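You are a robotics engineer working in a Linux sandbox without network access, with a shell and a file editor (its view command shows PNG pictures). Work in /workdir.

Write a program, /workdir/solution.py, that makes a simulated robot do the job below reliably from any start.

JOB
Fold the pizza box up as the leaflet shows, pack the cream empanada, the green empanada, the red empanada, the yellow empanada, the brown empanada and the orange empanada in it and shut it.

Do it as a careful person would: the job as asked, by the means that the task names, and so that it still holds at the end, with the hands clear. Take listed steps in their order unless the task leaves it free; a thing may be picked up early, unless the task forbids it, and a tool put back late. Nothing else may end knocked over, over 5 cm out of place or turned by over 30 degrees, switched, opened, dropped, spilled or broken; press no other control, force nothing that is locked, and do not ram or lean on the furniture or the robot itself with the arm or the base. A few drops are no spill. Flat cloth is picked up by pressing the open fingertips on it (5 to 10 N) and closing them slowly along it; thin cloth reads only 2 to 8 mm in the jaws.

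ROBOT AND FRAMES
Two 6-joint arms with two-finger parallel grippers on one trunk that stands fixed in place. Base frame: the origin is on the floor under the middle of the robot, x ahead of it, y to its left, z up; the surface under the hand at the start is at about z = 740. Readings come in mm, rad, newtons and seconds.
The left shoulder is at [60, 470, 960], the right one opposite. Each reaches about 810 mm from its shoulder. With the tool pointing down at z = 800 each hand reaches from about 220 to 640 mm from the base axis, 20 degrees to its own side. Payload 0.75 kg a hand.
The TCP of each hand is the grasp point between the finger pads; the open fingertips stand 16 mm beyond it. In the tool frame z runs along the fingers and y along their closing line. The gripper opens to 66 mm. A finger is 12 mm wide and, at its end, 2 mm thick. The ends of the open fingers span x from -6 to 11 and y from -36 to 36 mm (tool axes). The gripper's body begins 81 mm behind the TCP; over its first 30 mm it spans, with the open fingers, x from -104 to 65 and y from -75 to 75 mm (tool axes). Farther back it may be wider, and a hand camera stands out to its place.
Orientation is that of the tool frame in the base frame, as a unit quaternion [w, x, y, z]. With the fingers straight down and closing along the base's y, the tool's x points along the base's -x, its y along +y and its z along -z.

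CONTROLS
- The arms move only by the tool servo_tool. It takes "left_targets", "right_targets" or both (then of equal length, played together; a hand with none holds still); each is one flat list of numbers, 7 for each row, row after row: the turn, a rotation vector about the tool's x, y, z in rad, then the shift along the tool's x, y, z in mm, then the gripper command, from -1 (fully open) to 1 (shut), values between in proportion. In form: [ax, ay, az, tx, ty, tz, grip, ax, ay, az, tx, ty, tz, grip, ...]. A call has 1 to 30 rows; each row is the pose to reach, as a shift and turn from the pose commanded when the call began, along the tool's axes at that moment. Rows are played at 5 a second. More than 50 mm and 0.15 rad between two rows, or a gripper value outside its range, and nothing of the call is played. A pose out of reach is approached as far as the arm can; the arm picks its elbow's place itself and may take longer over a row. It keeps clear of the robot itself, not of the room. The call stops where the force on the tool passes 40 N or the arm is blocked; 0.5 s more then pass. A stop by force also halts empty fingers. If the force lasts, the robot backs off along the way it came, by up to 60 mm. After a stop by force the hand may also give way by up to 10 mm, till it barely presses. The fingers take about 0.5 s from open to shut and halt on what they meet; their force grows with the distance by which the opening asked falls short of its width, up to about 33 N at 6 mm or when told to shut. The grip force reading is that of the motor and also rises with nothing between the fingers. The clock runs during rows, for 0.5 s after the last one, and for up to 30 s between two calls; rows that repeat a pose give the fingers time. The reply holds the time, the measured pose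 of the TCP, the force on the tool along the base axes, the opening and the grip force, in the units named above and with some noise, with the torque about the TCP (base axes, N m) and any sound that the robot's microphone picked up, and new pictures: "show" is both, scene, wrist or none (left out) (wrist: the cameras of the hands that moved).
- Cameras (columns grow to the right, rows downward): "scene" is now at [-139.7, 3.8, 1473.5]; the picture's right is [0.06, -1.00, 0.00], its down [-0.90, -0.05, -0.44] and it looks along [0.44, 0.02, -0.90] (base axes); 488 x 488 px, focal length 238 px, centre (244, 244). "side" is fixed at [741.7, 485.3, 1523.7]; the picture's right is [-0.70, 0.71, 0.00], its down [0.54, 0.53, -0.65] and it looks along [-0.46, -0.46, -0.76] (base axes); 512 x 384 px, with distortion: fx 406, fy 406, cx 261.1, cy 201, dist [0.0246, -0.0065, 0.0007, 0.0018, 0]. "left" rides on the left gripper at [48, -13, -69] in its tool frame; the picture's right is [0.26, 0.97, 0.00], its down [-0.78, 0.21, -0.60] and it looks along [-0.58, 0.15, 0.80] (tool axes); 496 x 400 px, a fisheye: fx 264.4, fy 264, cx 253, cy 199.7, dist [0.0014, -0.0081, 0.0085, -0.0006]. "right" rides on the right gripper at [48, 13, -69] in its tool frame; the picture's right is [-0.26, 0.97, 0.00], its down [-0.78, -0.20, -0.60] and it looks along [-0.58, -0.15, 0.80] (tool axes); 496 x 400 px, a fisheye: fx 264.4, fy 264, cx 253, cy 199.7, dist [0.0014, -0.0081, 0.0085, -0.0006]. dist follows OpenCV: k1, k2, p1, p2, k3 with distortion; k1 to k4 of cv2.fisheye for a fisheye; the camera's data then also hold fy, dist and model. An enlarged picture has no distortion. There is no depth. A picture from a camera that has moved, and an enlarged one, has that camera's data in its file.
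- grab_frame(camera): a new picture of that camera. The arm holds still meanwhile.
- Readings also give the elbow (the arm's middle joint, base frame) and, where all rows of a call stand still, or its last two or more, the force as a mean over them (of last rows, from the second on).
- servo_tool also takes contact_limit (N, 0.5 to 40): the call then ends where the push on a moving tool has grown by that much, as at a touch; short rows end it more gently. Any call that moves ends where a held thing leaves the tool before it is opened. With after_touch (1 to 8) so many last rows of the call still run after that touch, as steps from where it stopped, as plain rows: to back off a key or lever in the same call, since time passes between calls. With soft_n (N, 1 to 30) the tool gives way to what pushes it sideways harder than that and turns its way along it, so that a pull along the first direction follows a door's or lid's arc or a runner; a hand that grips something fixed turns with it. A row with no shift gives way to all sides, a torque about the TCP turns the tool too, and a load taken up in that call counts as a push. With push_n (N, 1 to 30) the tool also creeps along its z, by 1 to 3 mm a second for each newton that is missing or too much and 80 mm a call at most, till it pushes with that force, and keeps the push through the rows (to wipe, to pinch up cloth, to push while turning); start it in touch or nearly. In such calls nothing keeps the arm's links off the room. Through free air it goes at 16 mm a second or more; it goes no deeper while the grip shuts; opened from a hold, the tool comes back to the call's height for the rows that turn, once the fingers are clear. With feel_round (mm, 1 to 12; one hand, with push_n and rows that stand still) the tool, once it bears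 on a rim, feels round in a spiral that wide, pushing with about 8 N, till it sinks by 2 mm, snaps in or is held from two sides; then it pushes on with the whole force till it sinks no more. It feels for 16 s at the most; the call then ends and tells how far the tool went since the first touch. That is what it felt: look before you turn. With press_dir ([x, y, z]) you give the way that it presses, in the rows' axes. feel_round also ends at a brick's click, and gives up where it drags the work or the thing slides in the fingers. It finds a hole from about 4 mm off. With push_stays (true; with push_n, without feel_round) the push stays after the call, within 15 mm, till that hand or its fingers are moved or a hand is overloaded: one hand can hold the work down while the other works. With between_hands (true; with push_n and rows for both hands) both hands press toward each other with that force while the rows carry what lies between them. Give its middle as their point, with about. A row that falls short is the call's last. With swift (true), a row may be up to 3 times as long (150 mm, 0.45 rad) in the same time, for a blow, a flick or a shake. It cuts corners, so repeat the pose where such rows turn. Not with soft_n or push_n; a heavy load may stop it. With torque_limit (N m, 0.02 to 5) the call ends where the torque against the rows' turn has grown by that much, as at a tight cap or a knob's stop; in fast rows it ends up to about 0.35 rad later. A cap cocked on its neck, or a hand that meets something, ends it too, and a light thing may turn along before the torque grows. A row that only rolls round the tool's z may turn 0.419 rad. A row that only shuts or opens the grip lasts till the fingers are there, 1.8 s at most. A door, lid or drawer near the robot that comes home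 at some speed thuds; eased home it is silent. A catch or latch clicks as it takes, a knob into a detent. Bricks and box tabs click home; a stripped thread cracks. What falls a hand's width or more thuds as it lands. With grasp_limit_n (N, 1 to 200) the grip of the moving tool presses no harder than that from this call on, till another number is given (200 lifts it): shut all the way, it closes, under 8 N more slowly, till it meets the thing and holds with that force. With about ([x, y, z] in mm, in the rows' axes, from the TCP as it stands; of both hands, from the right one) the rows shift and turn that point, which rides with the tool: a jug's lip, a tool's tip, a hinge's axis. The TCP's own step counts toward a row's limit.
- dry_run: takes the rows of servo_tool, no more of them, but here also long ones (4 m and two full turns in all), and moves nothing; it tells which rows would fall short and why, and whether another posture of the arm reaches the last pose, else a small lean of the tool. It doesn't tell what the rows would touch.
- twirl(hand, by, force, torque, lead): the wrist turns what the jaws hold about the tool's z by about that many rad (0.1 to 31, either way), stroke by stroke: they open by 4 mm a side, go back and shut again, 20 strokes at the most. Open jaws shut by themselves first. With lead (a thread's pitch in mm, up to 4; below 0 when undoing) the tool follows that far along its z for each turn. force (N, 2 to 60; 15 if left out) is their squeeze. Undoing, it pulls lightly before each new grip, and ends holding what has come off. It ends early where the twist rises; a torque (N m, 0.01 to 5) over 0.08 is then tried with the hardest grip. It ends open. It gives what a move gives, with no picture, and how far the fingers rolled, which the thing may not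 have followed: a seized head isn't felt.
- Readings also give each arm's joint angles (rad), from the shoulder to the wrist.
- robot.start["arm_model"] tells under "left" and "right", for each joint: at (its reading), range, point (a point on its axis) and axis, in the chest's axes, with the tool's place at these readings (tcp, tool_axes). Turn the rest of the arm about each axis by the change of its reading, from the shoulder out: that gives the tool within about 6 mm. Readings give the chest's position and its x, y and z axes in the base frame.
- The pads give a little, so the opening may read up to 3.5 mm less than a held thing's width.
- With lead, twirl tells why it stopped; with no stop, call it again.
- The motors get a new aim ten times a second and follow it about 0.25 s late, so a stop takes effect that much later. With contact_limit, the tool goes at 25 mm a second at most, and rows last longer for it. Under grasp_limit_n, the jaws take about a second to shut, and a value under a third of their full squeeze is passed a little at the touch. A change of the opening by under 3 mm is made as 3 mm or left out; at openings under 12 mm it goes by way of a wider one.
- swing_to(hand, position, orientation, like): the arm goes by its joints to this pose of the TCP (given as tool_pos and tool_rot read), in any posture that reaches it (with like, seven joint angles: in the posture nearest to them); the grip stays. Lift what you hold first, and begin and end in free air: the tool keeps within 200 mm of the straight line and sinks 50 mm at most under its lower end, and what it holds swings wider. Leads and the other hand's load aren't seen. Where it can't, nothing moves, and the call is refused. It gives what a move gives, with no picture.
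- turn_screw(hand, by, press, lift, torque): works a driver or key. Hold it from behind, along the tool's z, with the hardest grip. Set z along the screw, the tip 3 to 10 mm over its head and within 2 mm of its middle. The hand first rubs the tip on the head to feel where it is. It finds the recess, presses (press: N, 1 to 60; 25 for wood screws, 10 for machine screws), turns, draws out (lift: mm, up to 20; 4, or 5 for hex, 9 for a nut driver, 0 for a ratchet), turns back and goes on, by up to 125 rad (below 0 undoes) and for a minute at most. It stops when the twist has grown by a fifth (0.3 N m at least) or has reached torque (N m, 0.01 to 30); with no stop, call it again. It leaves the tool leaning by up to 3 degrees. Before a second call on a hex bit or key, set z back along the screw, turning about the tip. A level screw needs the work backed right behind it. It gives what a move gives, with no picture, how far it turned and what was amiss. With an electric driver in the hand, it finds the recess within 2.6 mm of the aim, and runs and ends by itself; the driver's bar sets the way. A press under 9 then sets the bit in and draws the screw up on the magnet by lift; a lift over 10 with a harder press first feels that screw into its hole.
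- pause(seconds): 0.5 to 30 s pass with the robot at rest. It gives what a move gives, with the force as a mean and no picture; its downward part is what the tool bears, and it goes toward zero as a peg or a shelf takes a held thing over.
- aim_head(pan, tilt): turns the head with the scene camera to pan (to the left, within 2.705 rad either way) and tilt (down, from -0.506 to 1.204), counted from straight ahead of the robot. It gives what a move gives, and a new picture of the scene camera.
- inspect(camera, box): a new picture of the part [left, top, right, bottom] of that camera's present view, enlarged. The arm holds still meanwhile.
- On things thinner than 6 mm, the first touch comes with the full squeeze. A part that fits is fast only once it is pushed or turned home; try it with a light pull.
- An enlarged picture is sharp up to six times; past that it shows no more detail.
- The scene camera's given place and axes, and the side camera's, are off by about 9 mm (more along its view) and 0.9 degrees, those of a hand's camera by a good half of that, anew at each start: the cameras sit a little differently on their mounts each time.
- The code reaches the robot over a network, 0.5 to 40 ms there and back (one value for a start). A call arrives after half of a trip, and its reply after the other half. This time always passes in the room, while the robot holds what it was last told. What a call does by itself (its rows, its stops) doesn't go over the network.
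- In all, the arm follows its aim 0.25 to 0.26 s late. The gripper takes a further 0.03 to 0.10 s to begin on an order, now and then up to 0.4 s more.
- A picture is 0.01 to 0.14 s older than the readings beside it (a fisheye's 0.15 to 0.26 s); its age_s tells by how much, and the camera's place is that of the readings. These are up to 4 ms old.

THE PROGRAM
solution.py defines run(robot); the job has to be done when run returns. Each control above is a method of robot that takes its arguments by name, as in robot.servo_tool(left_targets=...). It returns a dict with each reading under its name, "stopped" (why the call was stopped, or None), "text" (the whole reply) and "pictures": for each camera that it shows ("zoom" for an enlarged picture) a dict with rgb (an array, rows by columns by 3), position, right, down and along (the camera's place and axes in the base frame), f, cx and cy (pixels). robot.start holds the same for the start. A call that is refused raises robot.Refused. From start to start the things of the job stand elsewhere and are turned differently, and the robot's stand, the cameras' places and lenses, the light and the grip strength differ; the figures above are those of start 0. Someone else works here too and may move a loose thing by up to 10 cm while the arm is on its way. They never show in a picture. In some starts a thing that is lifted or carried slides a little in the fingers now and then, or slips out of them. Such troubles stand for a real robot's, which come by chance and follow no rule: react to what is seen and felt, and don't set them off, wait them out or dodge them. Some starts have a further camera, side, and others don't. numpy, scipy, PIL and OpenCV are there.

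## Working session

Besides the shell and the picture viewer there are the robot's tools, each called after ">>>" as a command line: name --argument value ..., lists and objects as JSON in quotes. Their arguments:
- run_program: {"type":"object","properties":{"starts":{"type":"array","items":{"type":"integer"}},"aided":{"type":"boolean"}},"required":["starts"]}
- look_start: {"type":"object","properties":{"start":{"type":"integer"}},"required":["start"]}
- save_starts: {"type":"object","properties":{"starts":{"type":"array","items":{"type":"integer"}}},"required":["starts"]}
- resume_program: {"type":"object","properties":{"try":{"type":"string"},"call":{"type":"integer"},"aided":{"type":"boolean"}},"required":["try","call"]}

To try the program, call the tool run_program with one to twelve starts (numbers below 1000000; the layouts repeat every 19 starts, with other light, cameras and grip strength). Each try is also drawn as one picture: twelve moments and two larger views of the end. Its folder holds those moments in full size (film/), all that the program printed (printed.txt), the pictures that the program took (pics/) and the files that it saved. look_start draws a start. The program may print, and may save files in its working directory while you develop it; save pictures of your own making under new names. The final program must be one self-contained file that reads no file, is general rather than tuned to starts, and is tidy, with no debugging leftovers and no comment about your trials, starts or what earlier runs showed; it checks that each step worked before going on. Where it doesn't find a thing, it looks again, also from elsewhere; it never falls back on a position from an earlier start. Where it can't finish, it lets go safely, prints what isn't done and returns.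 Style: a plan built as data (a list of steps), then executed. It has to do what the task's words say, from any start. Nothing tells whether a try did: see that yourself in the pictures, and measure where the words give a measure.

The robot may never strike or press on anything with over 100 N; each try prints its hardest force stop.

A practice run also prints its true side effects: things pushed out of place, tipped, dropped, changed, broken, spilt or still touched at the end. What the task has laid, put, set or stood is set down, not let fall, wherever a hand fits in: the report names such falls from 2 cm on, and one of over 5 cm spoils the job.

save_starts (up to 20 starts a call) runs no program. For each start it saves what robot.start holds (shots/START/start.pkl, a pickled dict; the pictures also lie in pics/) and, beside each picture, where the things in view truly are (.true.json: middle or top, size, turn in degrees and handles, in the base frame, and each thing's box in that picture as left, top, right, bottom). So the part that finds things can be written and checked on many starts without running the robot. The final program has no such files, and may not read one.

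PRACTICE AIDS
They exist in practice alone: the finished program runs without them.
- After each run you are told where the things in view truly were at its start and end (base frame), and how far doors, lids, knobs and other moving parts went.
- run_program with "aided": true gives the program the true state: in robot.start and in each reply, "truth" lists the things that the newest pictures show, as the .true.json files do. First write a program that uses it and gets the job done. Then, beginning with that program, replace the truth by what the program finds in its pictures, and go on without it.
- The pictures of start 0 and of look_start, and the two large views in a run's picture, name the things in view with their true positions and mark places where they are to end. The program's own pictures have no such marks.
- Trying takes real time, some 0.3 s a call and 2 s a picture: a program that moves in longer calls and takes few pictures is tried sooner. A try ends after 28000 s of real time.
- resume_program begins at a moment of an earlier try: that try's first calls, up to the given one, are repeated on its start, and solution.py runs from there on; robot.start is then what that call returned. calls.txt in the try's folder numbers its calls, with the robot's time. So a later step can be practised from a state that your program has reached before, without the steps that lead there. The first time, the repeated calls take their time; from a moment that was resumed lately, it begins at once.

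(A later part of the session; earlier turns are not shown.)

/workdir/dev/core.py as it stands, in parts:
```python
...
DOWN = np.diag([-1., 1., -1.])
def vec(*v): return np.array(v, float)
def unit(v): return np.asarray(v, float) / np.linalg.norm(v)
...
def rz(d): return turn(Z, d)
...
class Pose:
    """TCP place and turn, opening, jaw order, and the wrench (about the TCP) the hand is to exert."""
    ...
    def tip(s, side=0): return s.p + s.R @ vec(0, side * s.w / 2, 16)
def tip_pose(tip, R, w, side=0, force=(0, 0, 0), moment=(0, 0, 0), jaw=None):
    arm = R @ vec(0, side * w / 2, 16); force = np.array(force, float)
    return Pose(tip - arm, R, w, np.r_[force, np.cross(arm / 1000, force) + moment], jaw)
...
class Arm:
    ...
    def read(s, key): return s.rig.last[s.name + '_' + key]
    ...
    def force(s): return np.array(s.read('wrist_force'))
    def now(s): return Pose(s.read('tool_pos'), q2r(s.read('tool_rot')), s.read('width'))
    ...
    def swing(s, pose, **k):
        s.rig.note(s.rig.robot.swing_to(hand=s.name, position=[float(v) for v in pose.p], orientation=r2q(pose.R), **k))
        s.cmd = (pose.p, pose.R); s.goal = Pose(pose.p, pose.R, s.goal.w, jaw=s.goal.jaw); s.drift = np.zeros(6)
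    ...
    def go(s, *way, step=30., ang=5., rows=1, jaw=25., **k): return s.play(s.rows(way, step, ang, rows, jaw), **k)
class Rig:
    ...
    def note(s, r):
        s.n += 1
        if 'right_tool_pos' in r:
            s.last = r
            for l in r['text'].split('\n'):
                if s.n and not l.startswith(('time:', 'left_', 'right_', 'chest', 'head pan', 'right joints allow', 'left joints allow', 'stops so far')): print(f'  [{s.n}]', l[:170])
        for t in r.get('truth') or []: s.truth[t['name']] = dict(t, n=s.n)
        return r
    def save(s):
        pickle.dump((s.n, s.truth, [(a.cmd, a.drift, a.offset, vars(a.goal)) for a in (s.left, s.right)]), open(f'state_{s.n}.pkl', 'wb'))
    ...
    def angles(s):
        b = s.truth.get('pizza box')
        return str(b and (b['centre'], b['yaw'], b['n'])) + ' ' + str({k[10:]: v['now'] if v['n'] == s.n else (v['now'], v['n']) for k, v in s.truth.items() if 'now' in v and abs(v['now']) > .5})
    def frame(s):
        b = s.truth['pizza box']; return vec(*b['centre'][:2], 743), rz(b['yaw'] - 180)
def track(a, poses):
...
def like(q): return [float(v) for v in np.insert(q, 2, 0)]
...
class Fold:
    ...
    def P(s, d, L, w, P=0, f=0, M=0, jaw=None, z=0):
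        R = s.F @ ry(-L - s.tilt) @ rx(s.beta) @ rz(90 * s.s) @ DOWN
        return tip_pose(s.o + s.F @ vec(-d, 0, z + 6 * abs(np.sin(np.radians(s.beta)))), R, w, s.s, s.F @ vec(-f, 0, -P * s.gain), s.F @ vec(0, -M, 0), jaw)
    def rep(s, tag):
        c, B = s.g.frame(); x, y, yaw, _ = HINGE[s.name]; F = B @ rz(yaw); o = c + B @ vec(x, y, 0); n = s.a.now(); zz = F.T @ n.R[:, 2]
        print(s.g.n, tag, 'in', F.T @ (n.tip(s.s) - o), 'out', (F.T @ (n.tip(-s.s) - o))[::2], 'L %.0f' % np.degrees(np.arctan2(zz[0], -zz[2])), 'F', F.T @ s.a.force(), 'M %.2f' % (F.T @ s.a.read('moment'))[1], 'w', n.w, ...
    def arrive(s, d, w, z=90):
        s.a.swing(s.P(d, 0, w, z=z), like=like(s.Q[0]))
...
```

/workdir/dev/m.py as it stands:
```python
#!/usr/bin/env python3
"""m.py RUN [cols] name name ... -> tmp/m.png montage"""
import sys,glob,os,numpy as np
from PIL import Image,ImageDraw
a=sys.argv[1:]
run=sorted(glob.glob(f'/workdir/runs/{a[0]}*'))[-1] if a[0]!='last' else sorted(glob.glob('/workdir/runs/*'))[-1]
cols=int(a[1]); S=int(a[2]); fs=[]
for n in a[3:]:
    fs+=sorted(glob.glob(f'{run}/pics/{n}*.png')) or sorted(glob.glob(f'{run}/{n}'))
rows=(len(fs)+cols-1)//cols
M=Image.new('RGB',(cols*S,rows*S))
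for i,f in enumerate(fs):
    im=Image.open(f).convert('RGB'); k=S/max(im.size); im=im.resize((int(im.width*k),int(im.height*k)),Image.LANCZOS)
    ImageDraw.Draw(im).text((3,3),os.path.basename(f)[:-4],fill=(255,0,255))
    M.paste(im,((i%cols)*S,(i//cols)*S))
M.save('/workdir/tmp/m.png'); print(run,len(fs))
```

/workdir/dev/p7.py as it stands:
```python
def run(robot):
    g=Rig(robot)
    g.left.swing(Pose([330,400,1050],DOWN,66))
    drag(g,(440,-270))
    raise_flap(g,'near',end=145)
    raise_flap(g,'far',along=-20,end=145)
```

```bash
cd /workdir; cat > dev/prim.py <<'E'
sind=lambda d: np.sin(np.radians(d)); cosd=lambda d: np.cos(np.radians(d))
VERB=True
def follow(k,d=0):
    n=k.a.now(); e=k.F.T@(n.tip(k.s)-k.o); k.o=k.o+k.F@vec(e[0]+d,0,0)
def span(n,d,s,L): return d*cosd(L)+np.sqrt(max(n*n-(s+d*sind(L))**2,0))
def level(k,d,w):
    a=k.a; P=k.P; zs=[]; up=6*abs(sind(k.beta))
    for side,L in ((1,5),(-1,-10)):
        def T(z,f=0):
            p=P(d,L,w); s=k.s*side; t=p.tip(s); t[2]=k.o[2]+up+z+(side-1)*1.5
            return tip_pose(t,p.R,w,s,(0,0,-f))
        z=0; way=[T(7)]
        for _ in range(6):
            a.go(*way,T(z,13),step=5,ang=8); way=[]; m=a.now().tip(k.s*side)[2]-k.o[2]-up-(side-1)*1.5; f=a.force()[2]
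            if f>8: break
            z-=2.5
        zs.append(m)
        if side==1: k.o=k.o+Z*m; zs[0]=0
    k.tilt+=np.degrees((zs[1]-zs[0])/w); print('   level tilt %.1f z %.1f'%(k.tilt,k.o[2]))
def centre(k,d=None):
    e=k.a.now().tip(k.s)-k.a.goal.tip(k.s); k.o=k.o+e
    g=k.a.goal; k.a.goal=Pose(g.p+e,g.R,g.w,g.load,g.jaw)
    if d is not None: follow(k,d)
RR=27; FF=10
def stroke(k,d,rest,w0,pics):
    """inner tip is down at d; pinch the edge and roll; gives the angle reached while the edge was held"""
    a=k.a; P=k.P; n=k.len; g=k.g; s=n*sind(rest); w=span(n,d,s,0)-1.5; L0=-np.degrees(2.7/w) if rest<8 else 0
    N=23 if rest<8 else 17
    cap=lambda L: float(max(5,N-max(0,L-22)*.25-(FF*cosd(L)+RR*sind(L))/2)/g.grip)
    a.go(P(d,L0,w0,RR,4),P(d,L0,w,RR,FF,jaw=w-16),rows=3,jaw=70,grasp_limit_n=cap(0),show=pics); k.rep('pinch')
    if a.read('finger_force')<5: return 0,d
    if rest<8: d=a.now().w+1.5-n; g.grip=float(np.clip(a.read('finger_force')/cap(0),.7,1.2))
    centre(k,d); best=0; L1=L0
    for L in (10,22,33,45):
        way=[P(d,l,span(n,d,s,l-L0)-1.5,RR-max(0,l-20)*.15,FF,min(.5,(l-L0)*.04),jaw=span(n,d,s,l-L0)-12) for l in np.linspace(L1,L,5)[1:]]
        a.go(*way,grasp_limit_n=cap((L+L1)/2),show=pics); k.rep('roll'); L1=L
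        if a.read('finger_force')<2.5: break
        best=L-L0+np.degrees(np.arcsin(min(1,(s+d*sind(L-L0))/n)))
    follow(k,d)
    return best,d
def raise_flap(g, name, along=0, end=155, pics='wrist'):
    k=Fold(g,name,along); a=k.a; P=k.P; n=k.len; w=min(65,n+18); d=7
    k.arrive(d,w)
    a.go(P(d,0,w,z=15),free=True)
    level(k,d,w); top=0
    a.go(P(d,-5,w,z=2),P(d,-2.4,w),P(d,-2.4,w,12),step=4); centre(k)
    for i in range(6):
        rest=max(0,.5*(top-7)); got,d=stroke(k,d,rest,w,pics); top=max(top,got); print('   top %.0f d %.1f'%(top,d))
        L=np.degrees(np.arccos(-a.goal.R[2,2]/cosd(k.beta)).clip(0,9))-k.tilt; w1=a.now().w
        a.go(P(d,L,w1,14,jaw=w1),P(d,L,min(w,w1+8),14),P(d,min(L,20),w,12),P(d,0,w,10),jaw=6,grasp_limit_n=200)
        if top>72: break
        rest=max(0,.5*(top-7)); d1=w-n*cosd(rest)-6 if rest>8 else 7
        if abs(d1-d)>3: a.go(P(d,0,w),P(d,0,w,z=4),P(d1,0,w,z=4),P(d1,0,w),P(d1,0,w,12),step=8); d=d1; centre(k)
    else: raise SystemExit
    d3=66-n*cosd(36)-1 if n>45 else 31; w0=66
    a.go(P(d,0,w0),P(d,0,w0,z=4),P(d3,0,w0,z=4),P(d3,0,w0),P(d3,0,w0,22),step=8,show=pics); k.rep('back'); centre(k)
    way=[]
    for t in np.linspace(0,1,21):
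        th=38+(end-38)*t; L=42*min(1,t*1.8)
        w=d3*cosd(L)+n*cosd(th-L) if th-L<90 else d3*sind(th)/sind(th-L)
        way.append(P(d3,L,w+2*(th>80),22,6))
    a.go(*way[:12],show=pics); k.rep('curl')
    a.go(*way[12:],show=pics); k.rep('flat'); follow(k,d3)
    a.go(P(d3,42,50,12),P(d3,10,60,12),P(d3,0,60),P(d3,0,60,z=60),jaw=6,free=True,show='wrist'); k.rep('up'); g.save()
def drag(g,to,at=(0,-60)):
    a=g.right; c,B=g.frame(); p=c+B@vec(*at,0); R=DOWN; d=vec(*to,743)-c; u=unit(d)
    T=lambda p,z=0,P=0,f=0: tip_pose(p+Z*z,R,40,0,-Z*P+u*f)
    a.swing(T(p,90),like=like(track(a,[T(p)])[0]))
    a.go(T(p,10),free=True)
    a.go(T(p),T(p,0,14,6),T(p+d,0,14,6),T(p+d,0,2),T(p+d,40),step=10,free=True,show='wrist'); print('dragged',g.angles())
Rig.grip=.9
E
cat > dev/mk.sh <<'E'
#!/bin/sh
cd /workdir; cat dev/core.py dev/prim.py "$@" > solution.py; python3 -m py_compile solution.py
E
chmod +x dev/mk.sh; dev/mk.sh dev/p7.py
```

```text
(no output)
```

>>> run_program --starts '[4]' --aided true

```text
start 4: the program ran to its end; ended at 44 s after 23 calls; force stops 1, the hardest at 40 N; side effects: pz box right side is still touched; picture: runs/043_start4/film.png
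truly, at the start (base frame, mm): pizza box middle [359.0, -200.0, 741.0], turned 179.0 degrees; empanada middle [427.0, 194.0, 754.0], turned -91.0 degrees; pizza box inside top [359.0, -201.0, 743.0], turned 179.0 degrees; empanada middle [436.0, 292.0, 754.0], turned -101.0 degrees; empanada middle [505.0, 187.0, 754.0], turned -98.0 degrees; empanada middle [514.0, 285.0, 754.0], turned -88.0 degrees; empanada middle [582.0, 179.0, 754.0], turned -90.0 degrees; empanada middle [592.0, 278.0, 754.0], turned -99.0 degrees; baking sheet middle [508.0, 236.0, 744.0], turned -95.0 degrees; pizza box front wall middle [360.0, -69.0, 741.0], turned to -0.0 degrees (shut 90.0, open 0.0); pizza box wall top middle [360.0, -42.0, 741.0], turned to 0.0 degrees (shut 90.0, open 0.0); pizza box inner wall middle [360.0, -15.0, 741.0], turned to 0.0 degrees (shut 90.0, open 0.0); pizza box right front ear middle [234.0, -66.0, 741.0], turned to -0.0 degrees (shut 90.0, open 0.0); pizza box left front ear middle [485.0, -69.0, 741.0], turned to -0.0 degrees (shut 90.0, open 0.0); pizza box right side middle [233.0, -199.0, 741.0], turned to 0.0 degrees (shut 90.0, open 0.0); pizza box left side middle [484.0, -201.0, 741.0], turned to 0.0 degrees (shut 90.0, open 0.0)
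truly, at the end (base frame, mm): pizza box middle [456.0, -256.0, 741.0], turned 180.0 degrees; empanada middle [427.0, 194.0, 754.0], turned -91.0 degrees; pizza box inside top [456.0, -258.0, 743.0], turned 180.0 degrees; empanada middle [436.0, 292.0, 754.0], turned -101.0 degrees; empanada middle [505.0, 187.0, 754.0], turned -98.0 degrees; empanada middle [514.0, 285.0, 754.0], turned -88.0 degrees; empanada middle [582.0, 179.0, 754.0], turned -90.0 degrees; empanada middle [592.0, 278.0, 754.0], turned -99.0 degrees; pizza box right side middle [330.0, -256.0, 741.0], turned to -0.0 degrees (shut 90.0, open 0.0); pizza box right back ear middle [330.0, -386.0, 742.0], turned to 0.4 degrees (shut 90.0, open 0.0); pizza box right front ear middle [330.0, -124.0, 742.0], turned to 0.2 degrees (shut 90.0, open 0.0); pizza box back wall middle [456.0, -387.0, 742.0], turned to -0.0 degrees (shut 90.0, open 0.0); pizza box front wall middle [456.0, -126.0, 742.0], turned to 0.0 degrees (shut 90.0, open 0.0); pizza box wall top middle [456.0, -98.0, 742.0], turned to 0.0 degrees (shut 90.0, open 0.0); pizza box inner wall middle [456.0, -71.0, 742.0], turned to 0.0 degrees (shut 90.0, open 0.0); pizza box right lid wing middle [340.0, -516.0, 742.0], turned to 0.0 degrees (shut 90.0, open 0.0)
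truly, parts that move: pizza box front wall turns from 90 (shut) to 0 (open) degrees: -0 at the start, -0 to 0.1 on the way, 0 at the end; pizza box wall top turns from 90 (shut) to 0 (open) degrees: 0 at the start, 0 to 0 on the way, 0 at the end; pizza box inner wall turns from 90 (shut) to 0 (open) degrees: 0 at the start, 0 to 0 on the way, 0 at the end; pizza box right front ear turns from 90 (shut) to 0 (open) degrees: -0 at the start, -0 to 0.2 on the way, 0.2 at the end; pizza box left front ear turns from 90 (shut) to 0 (open) degrees: -0 at the start, -0 to -0 on the way, -0 at the end; pizza box right side turns from 90 (shut) to 0 (open) degrees: 0 at the start, 0 to 0.3 on the way, -0 at the end; pizza box left side turns from 90 (shut) to 0 (open) degrees: 0 at the start, 0 to 0 on the way, 0 at the end; pizza box back wall turns from 90 (shut) to 0 (open) degrees: -0 at the start, -0 to -0 on the way, -0 at the end
dragged [433.0, -254.0, 742.0] 2.0 
near s -1 beta 0 ease 0.43
   level tilt 0.3 z 742.2
10 pinch in [-0.   2.1 -0.5] out [47.  -2.9] L -3 F [ 8.6  2.6 23.3] M 0.40 w 47.1 gf 10.7 [439.0, -255.0, 742.0] 0.0 
11 roll in [ 4.2  6.5 -1.2] out [39.2  4.6] L 9 F [ 5.8  2.  20. ] M 0.29 w 35.5 gf 0.1 [443.0, -254.0, 741.0] 0.0 
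   top 0 d 0.6
  [14] stopped in row 6 (right hand): the force on the tool passed its limit at 40 N (the readings are from after the stop); the commanded pose is now the measured one
14 pinch in [ 8.8 -1.9 -0.2] out [47.6 -2.2] L -3 F [-2.4 -2.5  1.3] M 0.10 w 39.0 gf 2.9 [447.0, -260.0, 741.0] -2.0 
   top 0 d 7.0
16 pinch in [13.   0.7 -0.9] out [48.5 -2. ] L -2 F [11.   3.4 21.2] M 0.31 w 35.6 gf 0.1 [446.0, -262.0, 741.0] -2.0 
   top 0 d 7.0
18 pinch in [14.8 -0.1 -0.7] out [50.3 -1.9] L -2 F [10.2  2.8 21.5] M 0.28 w 35.5 gf 0.0 [449.0, -260.0, 741.0] -1.0 
   top 0 d 7.0
20 pinch in [15.3  1.1 -0.5] out [51.3 -2. ] L -2 F [10.6  2.3 20.8] M 0.31 w 36.1 gf 0.1 [450.0, -259.0, 741.0] -1.0 
   top 0 d 7.0
22 pinch in [17.2 -0.1 -0.8] out [53.1 -2.2] L -2 F [10.7  2.3 21.3] M 0.36 w 36.0 gf 0.0 [451.0, -258.0, 741.0] 0.0 
   top 0 d 7.0
```

```bash
cd /workdir; for r in 033 034 035 038 039 040; do echo == $r; grep -E "^[0-9]+ |touch|level" runs/${r}_*/printed.txt | head -7 | cut -c1-150; done; python3 dev/m.py 043 2 496 010_right 011_right
```

```text
== 033
5 pinch in [-7.2 -0.5 -0.4] L -3 F [13.2  0.1 30.8] M 0.59 w 49.3 gf 19.8 [418.0, -179.0, 742.0] 9.0 
6 roll in [4.9 2.3 1.7] L 44 F [ 4.7 -0.4  1.8] M 0.02 w 0.3 gf 0.1 [420.0, -177.0, 742.0] 9.0 rlw=18
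8 back in [ 2.3 -4.   0.5] L -0 F [-0.4 -3.2 12.9] M 0.30 w 55.5 gf 0.0 [425.0, -180.0, 742.0] 8.0 rlw=15
9 pinch in [ 1.1 -2.7 -0.1] L 1 F [15.3 -2.  35.3] M 0.44 w 36.5 gf 19.0 [424.0, -182.0, 742.0] 7.0 rlw=15
10 roll in [-0.7  0.4 -0.5] L 47 F [14.7 -0.6 30.3] M 0.20 w 36.5 gf 19.1 [424.0, -182.0, 742.0] 7.0 rlw=61
12 back in [-1.7 -3.7 -0.2] L -0 F [-0.5 -2.1 12.9] M 0.29 w 49.9 gf 0.0 [426.0, -182.0, 742.0] 7.0 rlw=29
13 clamp in [ 0.8 -3.7  0.8] L 0 F [15.   0.8 34.4] M 0.49 w 30.7 gf 32.6 [460.0, -187.0, 742.0] 3.0 rlw=31
== 034
5 pinch in [-7.3  0.5 -0.3] L -3 F [14.9 -0.  32.1] M 0.70 w 49.6 gf 20.3 [418.0, -178.0, 742.0] 9.0 
6 roll in [6.6 2.1 2. ] L 43 F [2.8 0.2 1.7] M -0.06 w 0.0 gf 25.1 [418.0, -177.0, 742.0] 9.0 rlw=15
8 back in [ 1.4 -3.4  0.7] L -1 F [-2.4 -1.3 11. ] M 0.30 w 56.3 gf 0.1 [421.0, -180.0, 742.0] 8.0 rlw=14
9 pinch in [ 1.9 -2.4  0.1] L 1 F [12.5  0.7 33.6] M 0.55 w 36.8 gf 21.4 [416.0, -181.0, 742.0] 8.0 rlw=14
10 roll in [ 0.6  0.6 -0.5] L 45 F [ 7.4 -0.5 26. ] M 0.28 w 36.6 gf 21.4 [416.0, -181.0, 742.0] 8.0 rlw=58
12 back in [-0.6 -3.4  0.2] L -1 F [-2.3 -1.6 10.1] M 0.20 w 55.7 gf 0.4 [416.0, -181.0, 742.0] 8.0 rlw=26
13 pinch in [-0.8 -0.9 -0.3] L 1 F [13.7  0.6 35. ] M 0.49 w 35.2 gf 19.9 [415.0, -182.0, 742.0] 7.0 rlw=27
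== 035
5 pinch1 in [17.8  0.2 -1.8] L -3 F [13.1  2.  19.6] M 0.12 w 30.6 gf 21.8 [408.0, -180.0, 741.0] 8.0 
6 roll1 in [19.   9.1 -0. ] L 44 F [ 1.2  0.8 21.2] M -0.12 w 0.0 gf 4.2 [391.0, -183.0, 741.0] 7.0 
8 back in [ 8.5  1.4 -1.9] L 0 F [ 8.9  2.7 24.9] M 0.85 w 65.3 gf 0.0 [388.0, -182.0, 742.0] 7.0 
9 pinch2 in [ 8.5  3.1 -1.7] L -1 F [ 1.3  1.6 20.3] M 0.51 w 40.2 gf 14.9 [389.0, -182.0, 742.0] 7.0 
10 roll2 in [ 6.4 13.7  0.5] L 43 F [-1.6  1.5 20.5] M -0.07 w 0.0 gf 0.1 [388.0, -184.0, 742.0] 7.0 
12 back in [ 0.6  4.2 -1.8] L -0 F [ 4.9  0.9 21.4] M 0.84 w 65.8 gf 0.0 [384.0, -186.0, 741.0] 7.0 
13 curl in [-5.2 12.7  1.3] L 41 F [ 2.5  3.7 13.9] M 0.15 w 47.4 gf 0.0 [383.0, -188.0, 741.0] 7.0 
== 038
   touch 1 -0.6 8.1
   touch -1 -0.1 15.7
   level tilt -0.1 z 742.4
11 press in [-0.7  1.6 -0.2] out [52.1 -3.6] L -4 F [ 0.4 -2.1 21.9] M 0.58 w 52.9 gf 0.0 [409.0, -227.0, 741.0] 1.0 
12 pinch1 in [27.9  4.7 -0.7] out [46.4 -1.8] L -3 F [10.4  2.5 24.6] M 0.16 w 18.6 gf 24.3 [432.0, -236.0, 741.0] -4.0 
13 roll1 in [32.8 15.3 -4.7] out [32.8 -4.7] L 45 F [ 6.   5.9 13.7] M -0.10 w 0.0 gf 17.1 [447.0, -233.0, 741.0] -4.0 
== 039
   touch 1 -0.9 12.3
   touch -1 0.1 19.5
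   level tilt 0.1 z 742.1
13 press in [-6.4 -5.2 -0.4] out [47.5 -3.6] L -3 F [-0.9 -3.4 30.4] M 1.00 w 54.0 gf 1.2 [411.0, -231.0, 741.0] 1.0 
14 roll1 in [-3.1 -5.7 -0.5] out [50.3 -1.7] L -1 F [-3.1 -1.6 -0.8] M -0.03 w 53.4 gf 0.2 [419.0, -234.0, 741.0] 0.0 
== 040
   touch 1 -0.9 10.3
   touch -1 0.2 21.2
   level tilt 0.2 z 742.1
14 press in [-0.9  0.8 -0.1] out [52.9 -3.5] L -4 F [-3.5 -3.8 20. ] M 0.63 w 54.0 gf 1.1 [414.0, -225.0, 741.0] 2.0 
15 roll1 in [-1.6  1.9 -0.3] out [47.3 -2.7] L -3 F [13.8  3.4 36.5] M 0.74 w 48.9 gf 0.1 [413.0, -225.0, 741.0] 2.0 
16 roll1 in [-1.7  4.7 -1.1] out [45.   2.8] L 5 F [14.5  4.4 35.9] M 0.65 w 46.9 gf 0.1 [413.0, -225.0, 741.0] 2.0 
17 roll1 in [-1.4  7.2 -1.6] out [38.2  7. ] L 12 F [12.   4.1 30.6] M 0.37 w 40.6 gf 0.1 [413.0, -225.0, 741.0] 2.0 Traceback (most recent call last):
    fh = fp.fileno()
         ^^^^^^^^^
AttributeError: '_idat' object has no attribute 'fileno'

During handling of the above exception, another exception occurred:

Traceback (most recent call last):
  File "/workdir/dev/m.py", line 16, in <module>
    M.save('/workdir/tmp/m.png'); print(run,len(fs))
    ~~~~~~^^^^^^^^^^^^^^^^^^^^^^
ValueError: cannot write empty image
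```

View /workdir/tmp/m.png

```bash
cd /workdir; ls runs/043_start4/pics | grep png | tr '\n' ' '; cat runs/043_start4/calls.txt | cut -c1-200 | sed -n 1,14p; python3 dev/m.py 043 2 496 $(ls runs/043_start4/pics | grep png | sed -n 6,7p | sed 's/.png//')
```

```text
000_left.png 000_right.png 000_scene.png 000_side.png 004_right.png 012_right.png 013_right.png 017_right.png 020_right.png 022_right.png 025_right.png 028_right.png 1 1.4 s swing_to
2 3.1 s swing_to
3 4.3 s servo_tool
4 8.8 s servo_tool
5 10.6 s swing_to
6 11.7 s servo_tool
7 13.0 s servo_tool
8 14.5 s servo_tool
9 16.2 s servo_tool
10 18.0 s servo_tool
11 19.3 s servo_tool
12 22.0 s servo_tool
13 23.9 s servo_tool
14 25.9 s servo_tool
/workdir/runs/043_start4 2
```

View /workdir/tmp/m.png

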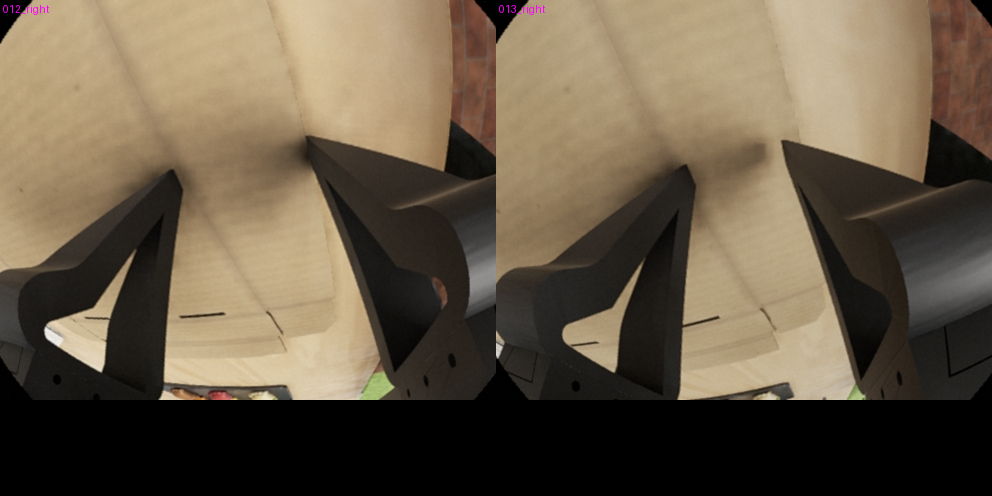

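```bash
cd /workdir; cat > dev/t1.py <<'E'
def run(robot):
    g=Rig(robot); a=g.left
    es=[t for t in robot.start['truth'] if t['name']=='empanada']; e=min(es,key=lambda t:np.hypot(t['centre'][0]-60,t['centre'][1]-470)); print(e)
    R=rz(e['yaw']%180-180*(e['yaw']%180>90))@DOWN; p=vec(*e['centre'][:2],750)
    T=lambda z,w: tip_pose(p+Z*z,R,w)
    a.swing(T(80,66),like=like(track(a,[T(0,66)])[0])); a.go(T(80,66),T(2,66),free=True,show='wrist')
    def t(w,cap,rows=3):
        t0=g.last['time']; a.go(T(2,w),rows=rows,jaw=70,grasp_limit_n=cap); s='jaw %g cap %g: dt %.1f w %.1f gf %.1f'%(w,cap,g.last['time']-t0,a.now().w,a.read('finger_force'))
        g.note(robot.pause(seconds=1)); print(s,'-> w %.1f gf %.1f'%(a.now().w,a.read('finger_force')))
    for w,c in ((0,5),(66,200),(0,20),(0,14),(0,8),(0,24),(66,200),(25,20),(25,24),(25,12),(15,20),(66,200),(38,200),(35,200),(32,200),(29,200),(66,200)): t(w,c)
    a.go(T(60,66),show='wrist')
E
dev/mk.sh dev/t1.py
```

```text
(no output)
```

>>> run_program --starts '[4]' --aided true

```text
start 4: the program ran to its end; ended at 55 s after 37 calls; force stops 0; side effects: pz green broken; picture: runs/044_start4/film.png
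truly, at the start (base frame, mm): pizza box middle [359.0, -200.0, 741.0], turned 179.0 degrees; empanada middle [427.0, 194.0, 754.0], turned -91.0 degrees; pizza box inside top [359.0, -201.0, 743.0], turned 179.0 degrees; empanada middle [436.0, 292.0, 754.0], turned -101.0 degrees; empanada middle [505.0, 187.0, 754.0], turned -98.0 degrees; empanada middle [514.0, 285.0, 754.0], turned -88.0 degrees; empanada middle [582.0, 179.0, 754.0], turned -90.0 degrees; empanada middle [592.0, 278.0, 754.0], turned -99.0 degrees; baking sheet middle [508.0, 236.0, 744.0], turned -95.0 degrees; pizza box front wall middle [360.0, -69.0, 741.0], turned to -0.0 degrees (shut 90.0, open 0.0); pizza box wall top middle [360.0, -42.0, 741.0], turned to 0.0 degrees (shut 90.0, open 0.0); pizza box inner wall middle [360.0, -15.0, 741.0], turned to 0.0 degrees (shut 90.0, open 0.0); pizza box right front ear middle [234.0, -66.0, 741.0], turned to -0.0 degrees (shut 90.0, open 0.0); pizza box left front ear middle [485.0, -69.0, 741.0], turned to -0.0 degrees (shut 90.0, open 0.0); pizza box right side middle [233.0, -199.0, 741.0], turned to 0.0 degrees (shut 90.0, open 0.0); pizza box left side middle [484.0, -201.0, 741.0], turned to 0.0 degrees (shut 90.0, open 0.0)
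truly, at the end (base frame, mm): pizza box middle [359.0, -200.0, 741.0], turned 179.0 degrees; empanada middle [427.0, 194.0, 754.0], turned -91.0 degrees; pizza box inside top [359.0, -201.0, 743.0], turned 179.0 degrees; empanada middle [445.0, 287.0, 754.0], turned -104.0 degrees; empanada middle [505.0, 187.0, 754.0], turned -98.0 degrees; empanada middle [514.0, 285.0, 754.0], turned -88.0 degrees; empanada middle [582.0, 179.0, 754.0], turned -90.0 degrees; empanada middle [592.0, 278.0, 754.0], turned -99.0 degrees; baking sheet middle [508.0, 236.0, 744.0], turned -95.0 degrees; pizza box front wall middle [360.0, -69.0, 741.0], turned to -0.0 degrees (shut 90.0, open 0.0); pizza box wall top middle [360.0, -42.0, 741.0], turned to 0.0 degrees (shut 90.0, open 0.0); pizza box inner wall middle [360.0, -15.0, 741.0], turned to 0.0 degrees (shut 90.0, open 0.0); pizza box right front ear middle [234.0, -66.0, 741.0], turned to -0.0 degrees (shut 90.0, open 0.0); pizza box left front ear middle [485.0, -69.0, 741.0], turned to -0.0 degrees (shut 90.0, open 0.0); pizza box right side middle [233.0, -199.0, 741.0], turned to 0.0 degrees (shut 90.0, open 0.0); pizza box left side middle [484.0, -201.0, 741.0], turned to 0.0 degrees (shut 90.0, open 0.0)
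truly, parts that move: pizza box front wall turns from 90 (shut) to 0 (open) degrees: -0 at the start, -0 to -0 on the way, -0 at the end; pizza box wall top turns from 90 (shut) to 0 (open) degrees: 0 at the start, 0 to 0 on the way, 0 at the end; pizza box inner wall turns from 90 (shut) to 0 (open) degrees: 0 at the start, 0 to 0 on the way, 0 at the end; pizza box right front ear turns from 90 (shut) to 0 (open) degrees: -0 at the start, -0 to -0 on the way, -0 at the end; pizza box left front ear turns from 90 (shut) to 0 (open) degrees: -0 at the start, -0 to -0 on the way, -0 at the end; pizza box right side turns from 90 (shut) to 0 (open) degrees: 0 at the start, 0 to 0 on the way, 0 at the end; pizza box left side turns from 90 (shut) to 0 (open) degrees: 0 at the start, 0 to 0 on the way, 0 at the end
{'name': 'empanada', 'centre': [436.0, 292.0, 754.0], 'size': [76.0, 41.0, 21.0], 'yaw': -101.0, 'tilt': 0, 'foot_top_z': [744.0, 765.0]}
jaw 0 cap 5: dt 3.1 w 36.7 gf 3.2 -> w 34.8 gf 4.1
jaw 66 cap 200: dt 1.6 w 66.0 gf 0.1 -> w 66.0 gf 0.0
jaw 0 cap 20: dt 2.1 w 28.3 gf 14.3 -> w 24.1 gf 17.1
jaw 0 cap 14: dt 1.1 w 24.1 gf 14.0 -> w 24.1 gf 14.4
jaw 0 cap 8: dt 1.1 w 25.0 gf 9.5 -> w 25.0 gf 9.5
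jaw 0 cap 24: dt 1.2 w 21.1 gf 20.1 -> w 19.2 gf 20.6
jaw 66 cap 200: dt 1.5 w 66.0 gf 0.0 -> w 66.0 gf 0.1
  [17] stopped in row 3 (left hand): the held thing left the tool; the commanded pose is now the measured one
jaw 25 cap 20: dt 2.0 w 21.6 gf 2.3 -> w 25.4 gf 0.9
jaw 25 cap 24: dt 1.1 w 25.4 gf 1.3 -> w 25.4 gf 1.4
jaw 25 cap 12: dt 1.1 w 25.4 gf 1.3 -> w 25.4 gf 1.1
jaw 15 cap 20: dt 1.3 w 20.0 gf 14.0 -> w 20.0 gf 13.9
jaw 66 cap 200: dt 1.3 w 66.0 gf 0.1 -> w 66.0 gf 0.1
jaw 38 cap 200: dt 1.1 w 38.0 gf 0.0 -> w 38.0 gf 0.1
jaw 35 cap 200: dt 1.1 w 34.8 gf 0.2 -> w 34.8 gf 0.1
jaw 32 cap 200: dt 1.1 w 31.9 gf 0.1 -> w 31.9 gf 0.1
jaw 29 cap 200: dt 1.7 w 28.9 gf 0.0 -> w 28.9 gf 0.0
jaw 66 cap 200: dt 1.3 w 65.9 gf 0.2 -> w 65.9 gf 0.0
```

```bash
cd /workdir; python3 - <<'E'
s=open('dev/prim.py').read()
i=s.index('RR=27'); j=s.index('    d3=66')
new='''RR=29; FF=10
def feel_edge(k,d,w):
    """level the hand, push the blank with the outer tip, and set the inner tip down d inside the crease"""
    a=k.a; P=k.P; level(k,d-9,w); up=6*abs(sind(k.beta))
    t=a.now().tip(-k.s); u=k.F@X
    T=lambda t,L,f,push=0: tip_pose(t,P(0,L,w).R,w,-k.s,-Z*f-u*push)
    a.go(T(t,-10,7),T(t-u*18,-10,7,6),step=6); t=a.now().tip(-k.s)
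    a.go(T(t,-10,8),T(t,-np.degrees(3/w),8),ang=3)
    k.o=k.o+k.F@vec((k.F.T@(a.now().tip(k.s)-k.o))[0]+d,(k.F.T@(a.now().tip(k.s)-k.o))[1],0)
def stroke(k,d,rest,w0,pics):
    """inner tip is down at d; pinch the edge and roll; gives the angle reached while the edge was held"""
    a=k.a; P=k.P; n=k.len; g=k.g; s=n*sind(rest); w=span(n,d,s,0)-1.5; L0=-np.degrees(2.2/w) if rest<8 else 0
    N=23 if rest<8 else 18
    cap=lambda L: float(max(6,N-max(0,L-22)*.25-(FF*cosd(L)+RR*sind(L))/2)/g.grip)
    a.go(P(d,L0,w0,RR,3),rows=2); centre(k); k.rep('press')
    a.go(P(d,L0,w,RR,FF,jaw=0),*[P(d,L0,w,RR,FF,jaw=0)]*4,rows=1,jaw=70,grasp_limit_n=cap(0),show=pics); k.rep('pinch')
    if a.now().w<w-12: return 0,d
    if rest<8: d=a.now().w+1.5-n; g.grip=float(np.clip(a.read('finger_force')/cap(0),.75,1.2))
    centre(k,d); best=0; L1=L0
    for L in (10,22,33,45):
        way=[P(d,l,span(n,d,s,l-L0)-1.5,RR-max(0,l-20)*.15,FF,min(.5,(l-L0)*.04),jaw=0) for l in np.linspace(L1,L,5)[1:]]
        a.go(*way,grasp_limit_n=cap((L+L1)/2),show=pics); k.rep('roll'); L1=L
        if a.now().w<way[-1].w-14: break
        best=L-L0+np.degrees(np.arcsin(min(1,(s+d*sind(L-L0))/n)))
    follow(k,d)
    return best,d
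def raise_flap(g, name, along=0, end=155, pics='wrist'):
    k=Fold(g,name,along); a=k.a; P=k.P; n=k.len; d=8; w=n+d; top=0
    k.arrive(d-9,w)
    a.go(P(d-9,0,w,z=15),free=True)
    feel_edge(k,d,w)
    for i in range(4):
        rest=max(0,.5*(top-7)); got,d=stroke(k,d,rest,w,pics); top=max(top,got); print('   top %.0f d %.1f'%(top,d)); g.save()
        if top<20: raise SystemExit
        L=np.degrees(np.arccos(-a.goal.R[2,2]/cosd(k.beta)).clip(0,9))-k.tilt; w1=a.now().w; w=n+10
        a.go(P(d,L,w1,14,jaw=w1),jaw=70,grasp_limit_n=200); a.go(P(d,L,min(w,w1+8),14),P(d,min(L,20),w,12),P(d,0,w,10),jaw=6)
        if top>72: break
    else: raise SystemExit
'''
open('dev/prim.py','w').write(s[:i]+new+s[j:])
E
dev/mk.sh dev/p7.py
```

```text
(no output)
```

>>> run_program --starts '[4]' --aided true

```text
start 4: the program ran to its end; ended at 20 s after 12 calls; force stops 1, the hardest at 42 N; side effects: pz box right side is still touched; picture: runs/045_start4/film.png
truly, at the start (base frame, mm): pizza box middle [359.0, -200.0, 741.0], turned 179.0 degrees; empanada middle [427.0, 194.0, 754.0], turned -91.0 degrees; pizza box inside top [359.0, -201.0, 743.0], turned 179.0 degrees; empanada middle [436.0, 292.0, 754.0], turned -101.0 degrees; empanada middle [505.0, 187.0, 754.0], turned -98.0 degrees; empanada middle [514.0, 285.0, 754.0], turned -88.0 degrees; empanada middle [582.0, 179.0, 754.0], turned -90.0 degrees; empanada middle [592.0, 278.0, 754.0], turned -99.0 degrees; baking sheet middle [508.0, 236.0, 744.0], turned -95.0 degrees; pizza box front wall middle [360.0, -69.0, 741.0], turned to -0.0 degrees (shut 90.0, open 0.0); pizza box wall top middle [360.0, -42.0, 741.0], turned to 0.0 degrees (shut 90.0, open 0.0); pizza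 box inner wall middle [360.0, -15.0, 741.0], turned to 0.0 degrees (shut 90.0, open 0.0); pizza box right front ear middle [234.0, -66.0, 741.0], turned to -0.0 degrees (shut 90.0, open 0.0); pizza box left front ear middle [485.0, -69.0, 741.0], turned to -0.0 degrees (shut 90.0, open 0.0); pizza box right side middle [233.0, -199.0, 741.0], turned to 0.0 degrees (shut 90.0, open 0.0); pizza box left side middle [484.0, -201.0, 741.0], turned to 0.0 degrees (shut 90.0, open 0.0)
truly, at the end (base frame, mm): pizza box middle [433.0, -258.0, 741.0], turned -180.0 degrees; empanada middle [427.0, 194.0, 754.0], turned -91.0 degrees; pizza box inside top [433.0, -259.0, 743.0], turned -180.0 degrees; empanada middle [436.0, 292.0, 754.0], turned -101.0 degrees; empanada middle [505.0, 187.0, 754.0], turned -98.0 degrees; empanada middle [514.0, 285.0, 754.0], turned -88.0 degrees; empanada middle [582.0, 179.0, 754.0], turned -90.0 degrees; empanada middle [592.0, 278.0, 754.0], turned -99.0 degrees; pizza box right side middle [307.0, -259.0, 741.0], turned to -0.0 degrees (shut 90.0, open 0.0); pizza box right back ear middle [308.0, -389.0, 742.0], turned to 0.2 degrees (shut 90.0, open 0.0); pizza box right front ear middle [306.0, -126.0, 742.0], turned to 0.1 degrees (shut 90.0, open 0.0); pizza box back wall middle [434.0, -388.0, 741.0], turned to 0.0 degrees (shut 90.0, open 0.0); pizza box front wall middle [432.0, -127.0, 742.0], turned to 0.0 degrees (shut 90.0, open 0.0); pizza box wall top middle [431.0, -99.0, 742.0], turned to 0.0 degrees (shut 90.0, open 0.0); pizza box inner wall middle [431.0, -73.0, 742.0], turned to 0.0 degrees (shut 90.0, open 0.0); pizza box right lid wing middle [319.0, -518.0, 742.0], turned to 0.0 degrees (shut 90.0, open 0.0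)
truly, parts that move: pizza box front wall turns from 90 (shut) to 0 (open) degrees: -0 at the start, -0 to -0 on the way, 0 at the end; pizza box wall top turns from 90 (shut) to 0 (open) degrees: 0 at the start, 0 to 0 on the way, 0 at the end; pizza box inner wall turns from 90 (shut) to 0 (open) degrees: 0 at the start, 0 to 0 on the way, 0 at the end; pizza box right front ear turns from 90 (shut) to 0 (open) degrees: -0 at the start, -0 to 0.1 on the way, 0.1 at the end; pizza box left front ear turns from 90 (shut) to 0 (open) degrees: -0 at the start, -0 to -0 on the way, -0 at the end; pizza box right side turns from 90 (shut) to 0 (open) degrees: 0 at the start, 0 to 0 on the way, -0 at the end; pizza box left side turns from 90 (shut) to 0 (open) degrees: 0 at the start, 0 to 0 on the way, 0 at the end; pizza box back wall turns from 90 (shut) to 0 (open) degrees: -0 at the start, -0 to -0 on the way, 0 at the end
dragged [433.0, -253.0, 742.0] 1.0 
near s -1 beta 0 ease 0.43
   level tilt 0.2 z 742.1
  [9] stopped in row 5 (right hand): the force on the tool passed its limit at 42 N (the readings are from after the stop); the commanded pose is now the measured one
11 press in [ 4.4  2.9 -0.2] out [60.9 -2.4] L -2 F [-1.7 -2.5 15.7] M 0.61 w 56.6 gf 1.1 [434.0, -254.0, 741.0] 1.0 
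12 pinch in [14.7  3.  -0.7] out [46.9 -1.7] L -2 F [ 7.7  0.7 19.1] M 0.16 w 32.2 gf 18.6 [433.0, -258.0, 741.0] 0.0 
   top 0 d 8.0
```

```bash
cd /workdir; python3 - <<'E'
s=open('dev/prim.py').read()
i=s.index('RR=29'); j=s.index('    d3=66')
new='''RR=30; FF=11
def trim(k,P):
    centre(k); k.gain=float(np.clip(k.gain*(P/max(k.a.force()[2],5))**.6,.75,1.35))
def stroke(k,d,rest,w0,pics):
    """inner tip is down at d; pinch the edge and roll; gives the angle reached while the edge was held"""
    a=k.a; P=k.P; n=k.len; g=k.g; s=n*sind(rest); w=span(n,d,s,0)-1; L0=-np.degrees(2.2/w) if rest<8 else 0
    N=23 if rest<8 else 18
    cap=lambda L: float(max(6,N-max(0,L-22)*.25-(FF*cosd(L)+RR*sind(L))/2)/g.grip)
    a.go(P(d,L0*w/w0,w0,18),rows=2); centre(k)
    a.go(P(d,L0,w,18,2,jaw=0),rows=3,jaw=70,grasp_limit_n=9,show=pics); k.rep('touch')
    if a.now().w<w-14: return 0,d
    w=a.now().w
    if rest<8: d=w+1-n
    a.goal=P(d,L0,w,18,2,jaw=0); centre(k)
    a.go(P(d,L0,w,RR,FF-3,jaw=0),rows=2); trim(k,RR)
    a.go(*[P(d,L0,w-.5,RR,FF,jaw=0)]*5,grasp_limit_n=cap(0),show=pics); k.rep('pinch'); trim(k,RR)
    best=0; L1=L0
    for L in (10,22,33,45):
        way=[P(d,l,span(n,d,s,l-L0)-1.5,RR-max(0,l-20)*.15,FF,min(.5,(l-L0)*.04),jaw=0) for l in np.linspace(L1,L,5)[1:]]
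        a.go(*way,grasp_limit_n=cap((L+L1)/2),show=pics); k.rep('roll'); L1=L
        if a.now().w<way[-1].w-14: break
        best=L-L0+np.degrees(np.arcsin(min(1,(s+d*sind(L-L0))/n))); centre(k)
    follow(k,d)
    return best,d
def raise_flap(g, name, along=0, end=155, pics='wrist'):
    k=Fold(g,name,along); a=k.a; P=k.P; n=k.len; d=9; w=min(66,n+19); top=0
    k.arrive(d,w)
    a.go(P(d,0,w,z=15),free=True)
    level(k,d,w)
    a.go(P(d,-5,w,z=3),P(d,-1.5,w,z=2),P(d,-1.5,w,8),step=4); centre(k)
    for i in range(4):
        rest=max(0,.5*(top-7)); got,d=stroke(k,d,rest,w,pics); top=max(top,got); print('   top %.0f d %.1f gain %.2f'%(top,d,k.gain)); g.save()
        if top<20: raise SystemExit
        L=np.degrees(np.arccos(-a.goal.R[2,2]/cosd(k.beta)).clip(0,9))-k.tilt; w1=a.now().w; w=n+10
        a.go(P(d,L,w1,14,jaw=w1),jaw=70,grasp_limit_n=200); a.go(P(d,L,min(w,w1+8),14),P(d,min(L,20),w,12),P(d,0,w,10),jaw=6)
        if top>72: break
    else: raise SystemExit
'''
open('dev/prim.py','w').write(s[:i]+new+s[j:])
E
dev/mk.sh dev/p7.py
```

```text
(no output)
```

>>> run_program --starts '[4]' --aided true

```text
start 4: the program ran to its end; ended at 25 s after 15 calls; force stops 0; side effects: none; picture: runs/046_start4/film.png
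truly, at the start (base frame, mm): pizza box middle [359.0, -200.0, 741.0], turned 179.0 degrees; empanada middle [427.0, 194.0, 754.0], turned -91.0 degrees; pizza box inside top [359.0, -201.0, 743.0], turned 179.0 degrees; empanada middle [436.0, 292.0, 754.0], turned -101.0 degrees; empanada middle [505.0, 187.0, 754.0], turned -98.0 degrees; empanada middle [514.0, 285.0, 754.0], turned -88.0 degrees; empanada middle [582.0, 179.0, 754.0], turned -90.0 degrees; empanada middle [592.0, 278.0, 754.0], turned -99.0 degrees; baking sheet middle [508.0, 236.0, 744.0], turned -95.0 degrees; pizza box front wall middle [360.0, -69.0, 741.0], turned to -0.0 degrees (shut 90.0, open 0.0); pizza box wall top middle [360.0, -42.0, 741.0], turned to 0.0 degrees (shut 90.0, open 0.0); pizza box inner wall middle [360.0, -15.0, 741.0], turned to 0.0 degrees (shut 90.0, open 0.0); pizza box right front ear middle [234.0, -66.0, 741.0], turned to -0.0 degrees (shut 90.0, open 0.0); pizza box left front ear middle [485.0, -69.0, 741.0], turned to -0.0 degrees (shut 90.0, open 0.0); pizza box right side middle [233.0, -199.0, 741.0], turned to 0.0 degrees (shut 90.0, open 0.0); pizza box left side middle [484.0, -201.0, 741.0], turned to 0.0 degrees (shut 90.0, open 0.0)
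truly, at the end (base frame, mm): pizza box middle [432.0, -255.0, 742.0], turned -178.0 degrees; empanada middle [427.0, 194.0, 754.0], turned -91.0 degrees; pizza box inside top [432.0, -256.0, 743.0], turned -178.0 degrees; empanada middle [436.0, 292.0, 754.0], turned -101.0 degrees; empanada middle [505.0, 187.0, 754.0], turned -98.0 degrees; empanada middle [514.0, 285.0, 754.0], turned -88.0 degrees; empanada middle [582.0, 179.0, 754.0], turned -90.0 degrees; empanada middle [592.0, 278.0, 754.0], turned -99.0 degrees; pizza box right side middle [306.0, -260.0, 742.0], turned to 1.2 degrees (shut 90.0, open 0.0); pizza box right back ear middle [312.0, -390.0, 742.0], turned to 0.2 degrees (shut 90.0, open 0.0); pizza box right front ear middle [301.0, -128.0, 742.0], turned to 0.2 degrees (shut 90.0, open 0.0); pizza box back wall middle [438.0, -385.0, 741.0], turned to -0.0 degrees (shut 90.0, open 0.0); pizza box front wall middle [426.0, -124.0, 742.0], turned to 0.1 degrees (shut 90.0, open 0.0); pizza box wall top middle [425.0, -97.0, 742.0], turned to 0.0 degrees (shut 90.0, open 0.0); pizza box inner wall middle [424.0, -70.0, 742.0], turned to -0.0 degrees (shut 90.0, open 0.0); pizza box left side middle [558.0, -249.0, 742.0], turned to 0.0 degrees (shut 90.0, open 0.0)
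truly, parts that move: pizza box front wall turns from 90 (shut) to 0 (open) degrees: -0 at the start, -0 to 0.1 on the way, 0.1 at the end; pizza box wall top turns from 90 (shut) to 0 (open) degrees: 0 at the start, 0 to 0 on the way, 0 at the end; pizza box inner wall turns from 90 (shut) to 0 (open) degrees: 0 at the start, 0 to 0 on the way, -0 at the end; pizza box right front ear turns from 90 (shut) to 0 (open) degrees: -0 at the start, -0 to 0.2 on the way, 0.2 at the end; pizza box left front ear turns from 90 (shut) to 0 (open) degrees: -0 at the start, -0 to -0 on the way, -0 at the end; pizza box right side turns from 90 (shut) to 0 (open) degrees: 0 at the start, 0 to 12.5 on the way, 1.2 at the end; pizza box left side turns from 90 (shut) to 0 (open) degrees: 0 at the start, 0 to 0 on the way, 0 at the end; pizza box back wall turns from 90 (shut) to 0 (open) degrees: -0 at the start, -0 to -0 on the way, -0 at the end
dragged [433.0, -254.0, 742.0] 2.0 
near s -1 beta 0 ease 0.43
   level tilt 0.3 z 742.2
11 touch in [-7.7 -3.5 -0.6] out [46.2 -2.2] L -2 F [ 4.8  1.8 22.9] M -0.17 w 54.0 gf 6.9 [432.0, -255.0, 741.0] 2.0 
13 pinch in [-5.9 -3.5 -0.7] out [46.  -2.3] L -2 F [13.2  0.6 33.9] M -0.43 w 52.0 gf 16.7 [433.0, -255.0, 741.0] 2.0 
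14 roll in [-5.1  1.3 -1.2] out [44.6  7.4] L 10 F [ 9.8  4.  23.7] M 0.66 w 50.4 gf 18.3 [437.0, -254.0, 741.0] 2.0 rs=12
15 roll in [ 1.8  6.1 -1.8] out [ 1.8 -1.8] L 21 F [0.5 0.4 1.6] M 0.02 w 0.0 gf 18.8 [432.0, -255.0, 742.0] 2.0 
   top 14 d 7.0 gain 0.96
```

```bash
cd /workdir; python3 - <<'E'
s=open('dev/prim.py').read()
i=s.index('RR=30'); j=s.index('    d3=66')
new='''RR=29; FF=10
def trim(k,P):
    centre(k); k.gain=float(np.clip(k.gain*(P/max(k.a.force()[2],5))**.6,.75,1.35))
def stroke(k,d,rest,w0,pics):
    """inner tip is down at d; pinch the edge and roll; gives the angle reached while the edge was held"""
    a=k.a; P=k.P; n=k.len; g=k.g; s=n*sind(rest); w=span(n,d,s,0)-1; L0=L1=0
    if rest<8:
        L0=-np.degrees(3/n); L1=L0+1.5
        a.go(P(d,L0*n/w0,w0,8),P(d,L0,n+3,8),rows=3,grasp_limit_n=200); d=2; w=n+1; a.goal=P(d,L0,a.now().w,8); centre(k); k.rep('gauge')
    a.go(P(d,L0,w,16,2,jaw=0),rows=3,jaw=70,grasp_limit_n=9,show=pics); k.rep('touch')
    if a.now().w<w-14: return 0,d
    w=a.now().w
    if rest<8: d=w+1-n
    a.goal=P(d,L0,w,16,2,jaw=0); centre(k)
    a.go(P(d,L1,w,RR,FF-3,jaw=0),rows=2); trim(k,RR)
    a.go(*[P(d,L1,w-.5,RR,FF,jaw=0)]*5,grasp_limit_n=19/g.grip,show=pics); k.rep('pinch'); trim(k,RR)
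    best=0; w=a.now().w; dw=w-span(n,d,s,0)
    for L in (12,28,45):
        way=[P(d,l,span(n,d,s,l-L0)+dw,RR-max(0,l-20)*.15,FF-max(0,l-25)*.2,min(.5,(l-L0)*.04),jaw=0) for l in np.linspace(L1,L,6)[1:]]
        a.go(*way,grasp_limit_n=(19 if L<30 else 15)/g.grip,show=pics); k.rep('roll'); L1=L
        if a.now().w<way[-1].w-14: break
        best=L-L0+np.degrees(np.arcsin(min(1,(s+d*sind(L-L0))/n))); centre(k)
    follow(k,d)
    return best,d
def raise_flap(g, name, along=0, end=155, pics='wrist'):
    k=Fold(g,name,along); a=k.a; P=k.P; n=k.len; d=9; w=min(66,n+19); top=0
    k.arrive(d,w)
    a.go(P(d,0,w,z=15),free=True)
    level(k,d,w)
    a.go(P(d,-5,w,z=3),P(d,-2.5,w,z=2),P(d,-2.5,w,8),step=4); centre(k)
    for i in range(4):
        rest=max(0,.5*(top-7)); got,d=stroke(k,d,rest,w,pics); top=max(top,got); print('   top %.0f d %.1f gain %.2f'%(top,d,k.gain)); g.save()
        if top<20: raise SystemExit
        L=np.degrees(np.arccos(-a.goal.R[2,2]/cosd(k.beta)).clip(0,9))-k.tilt; w1=a.now().w; w=n+10
        a.go(P(d,L,w1,14,jaw=w1),jaw=70,grasp_limit_n=200); a.go(P(d,L,min(w,w1+8),14),P(d,min(L,20),w,12),P(d,0,w,10),jaw=6)
        if top>72: break
    else: raise SystemExit
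'''
open('dev/prim.py','w').write(s[:i]+new+s[j:])
E
dev/mk.sh dev/p7.py
```

```text
(no output)
```

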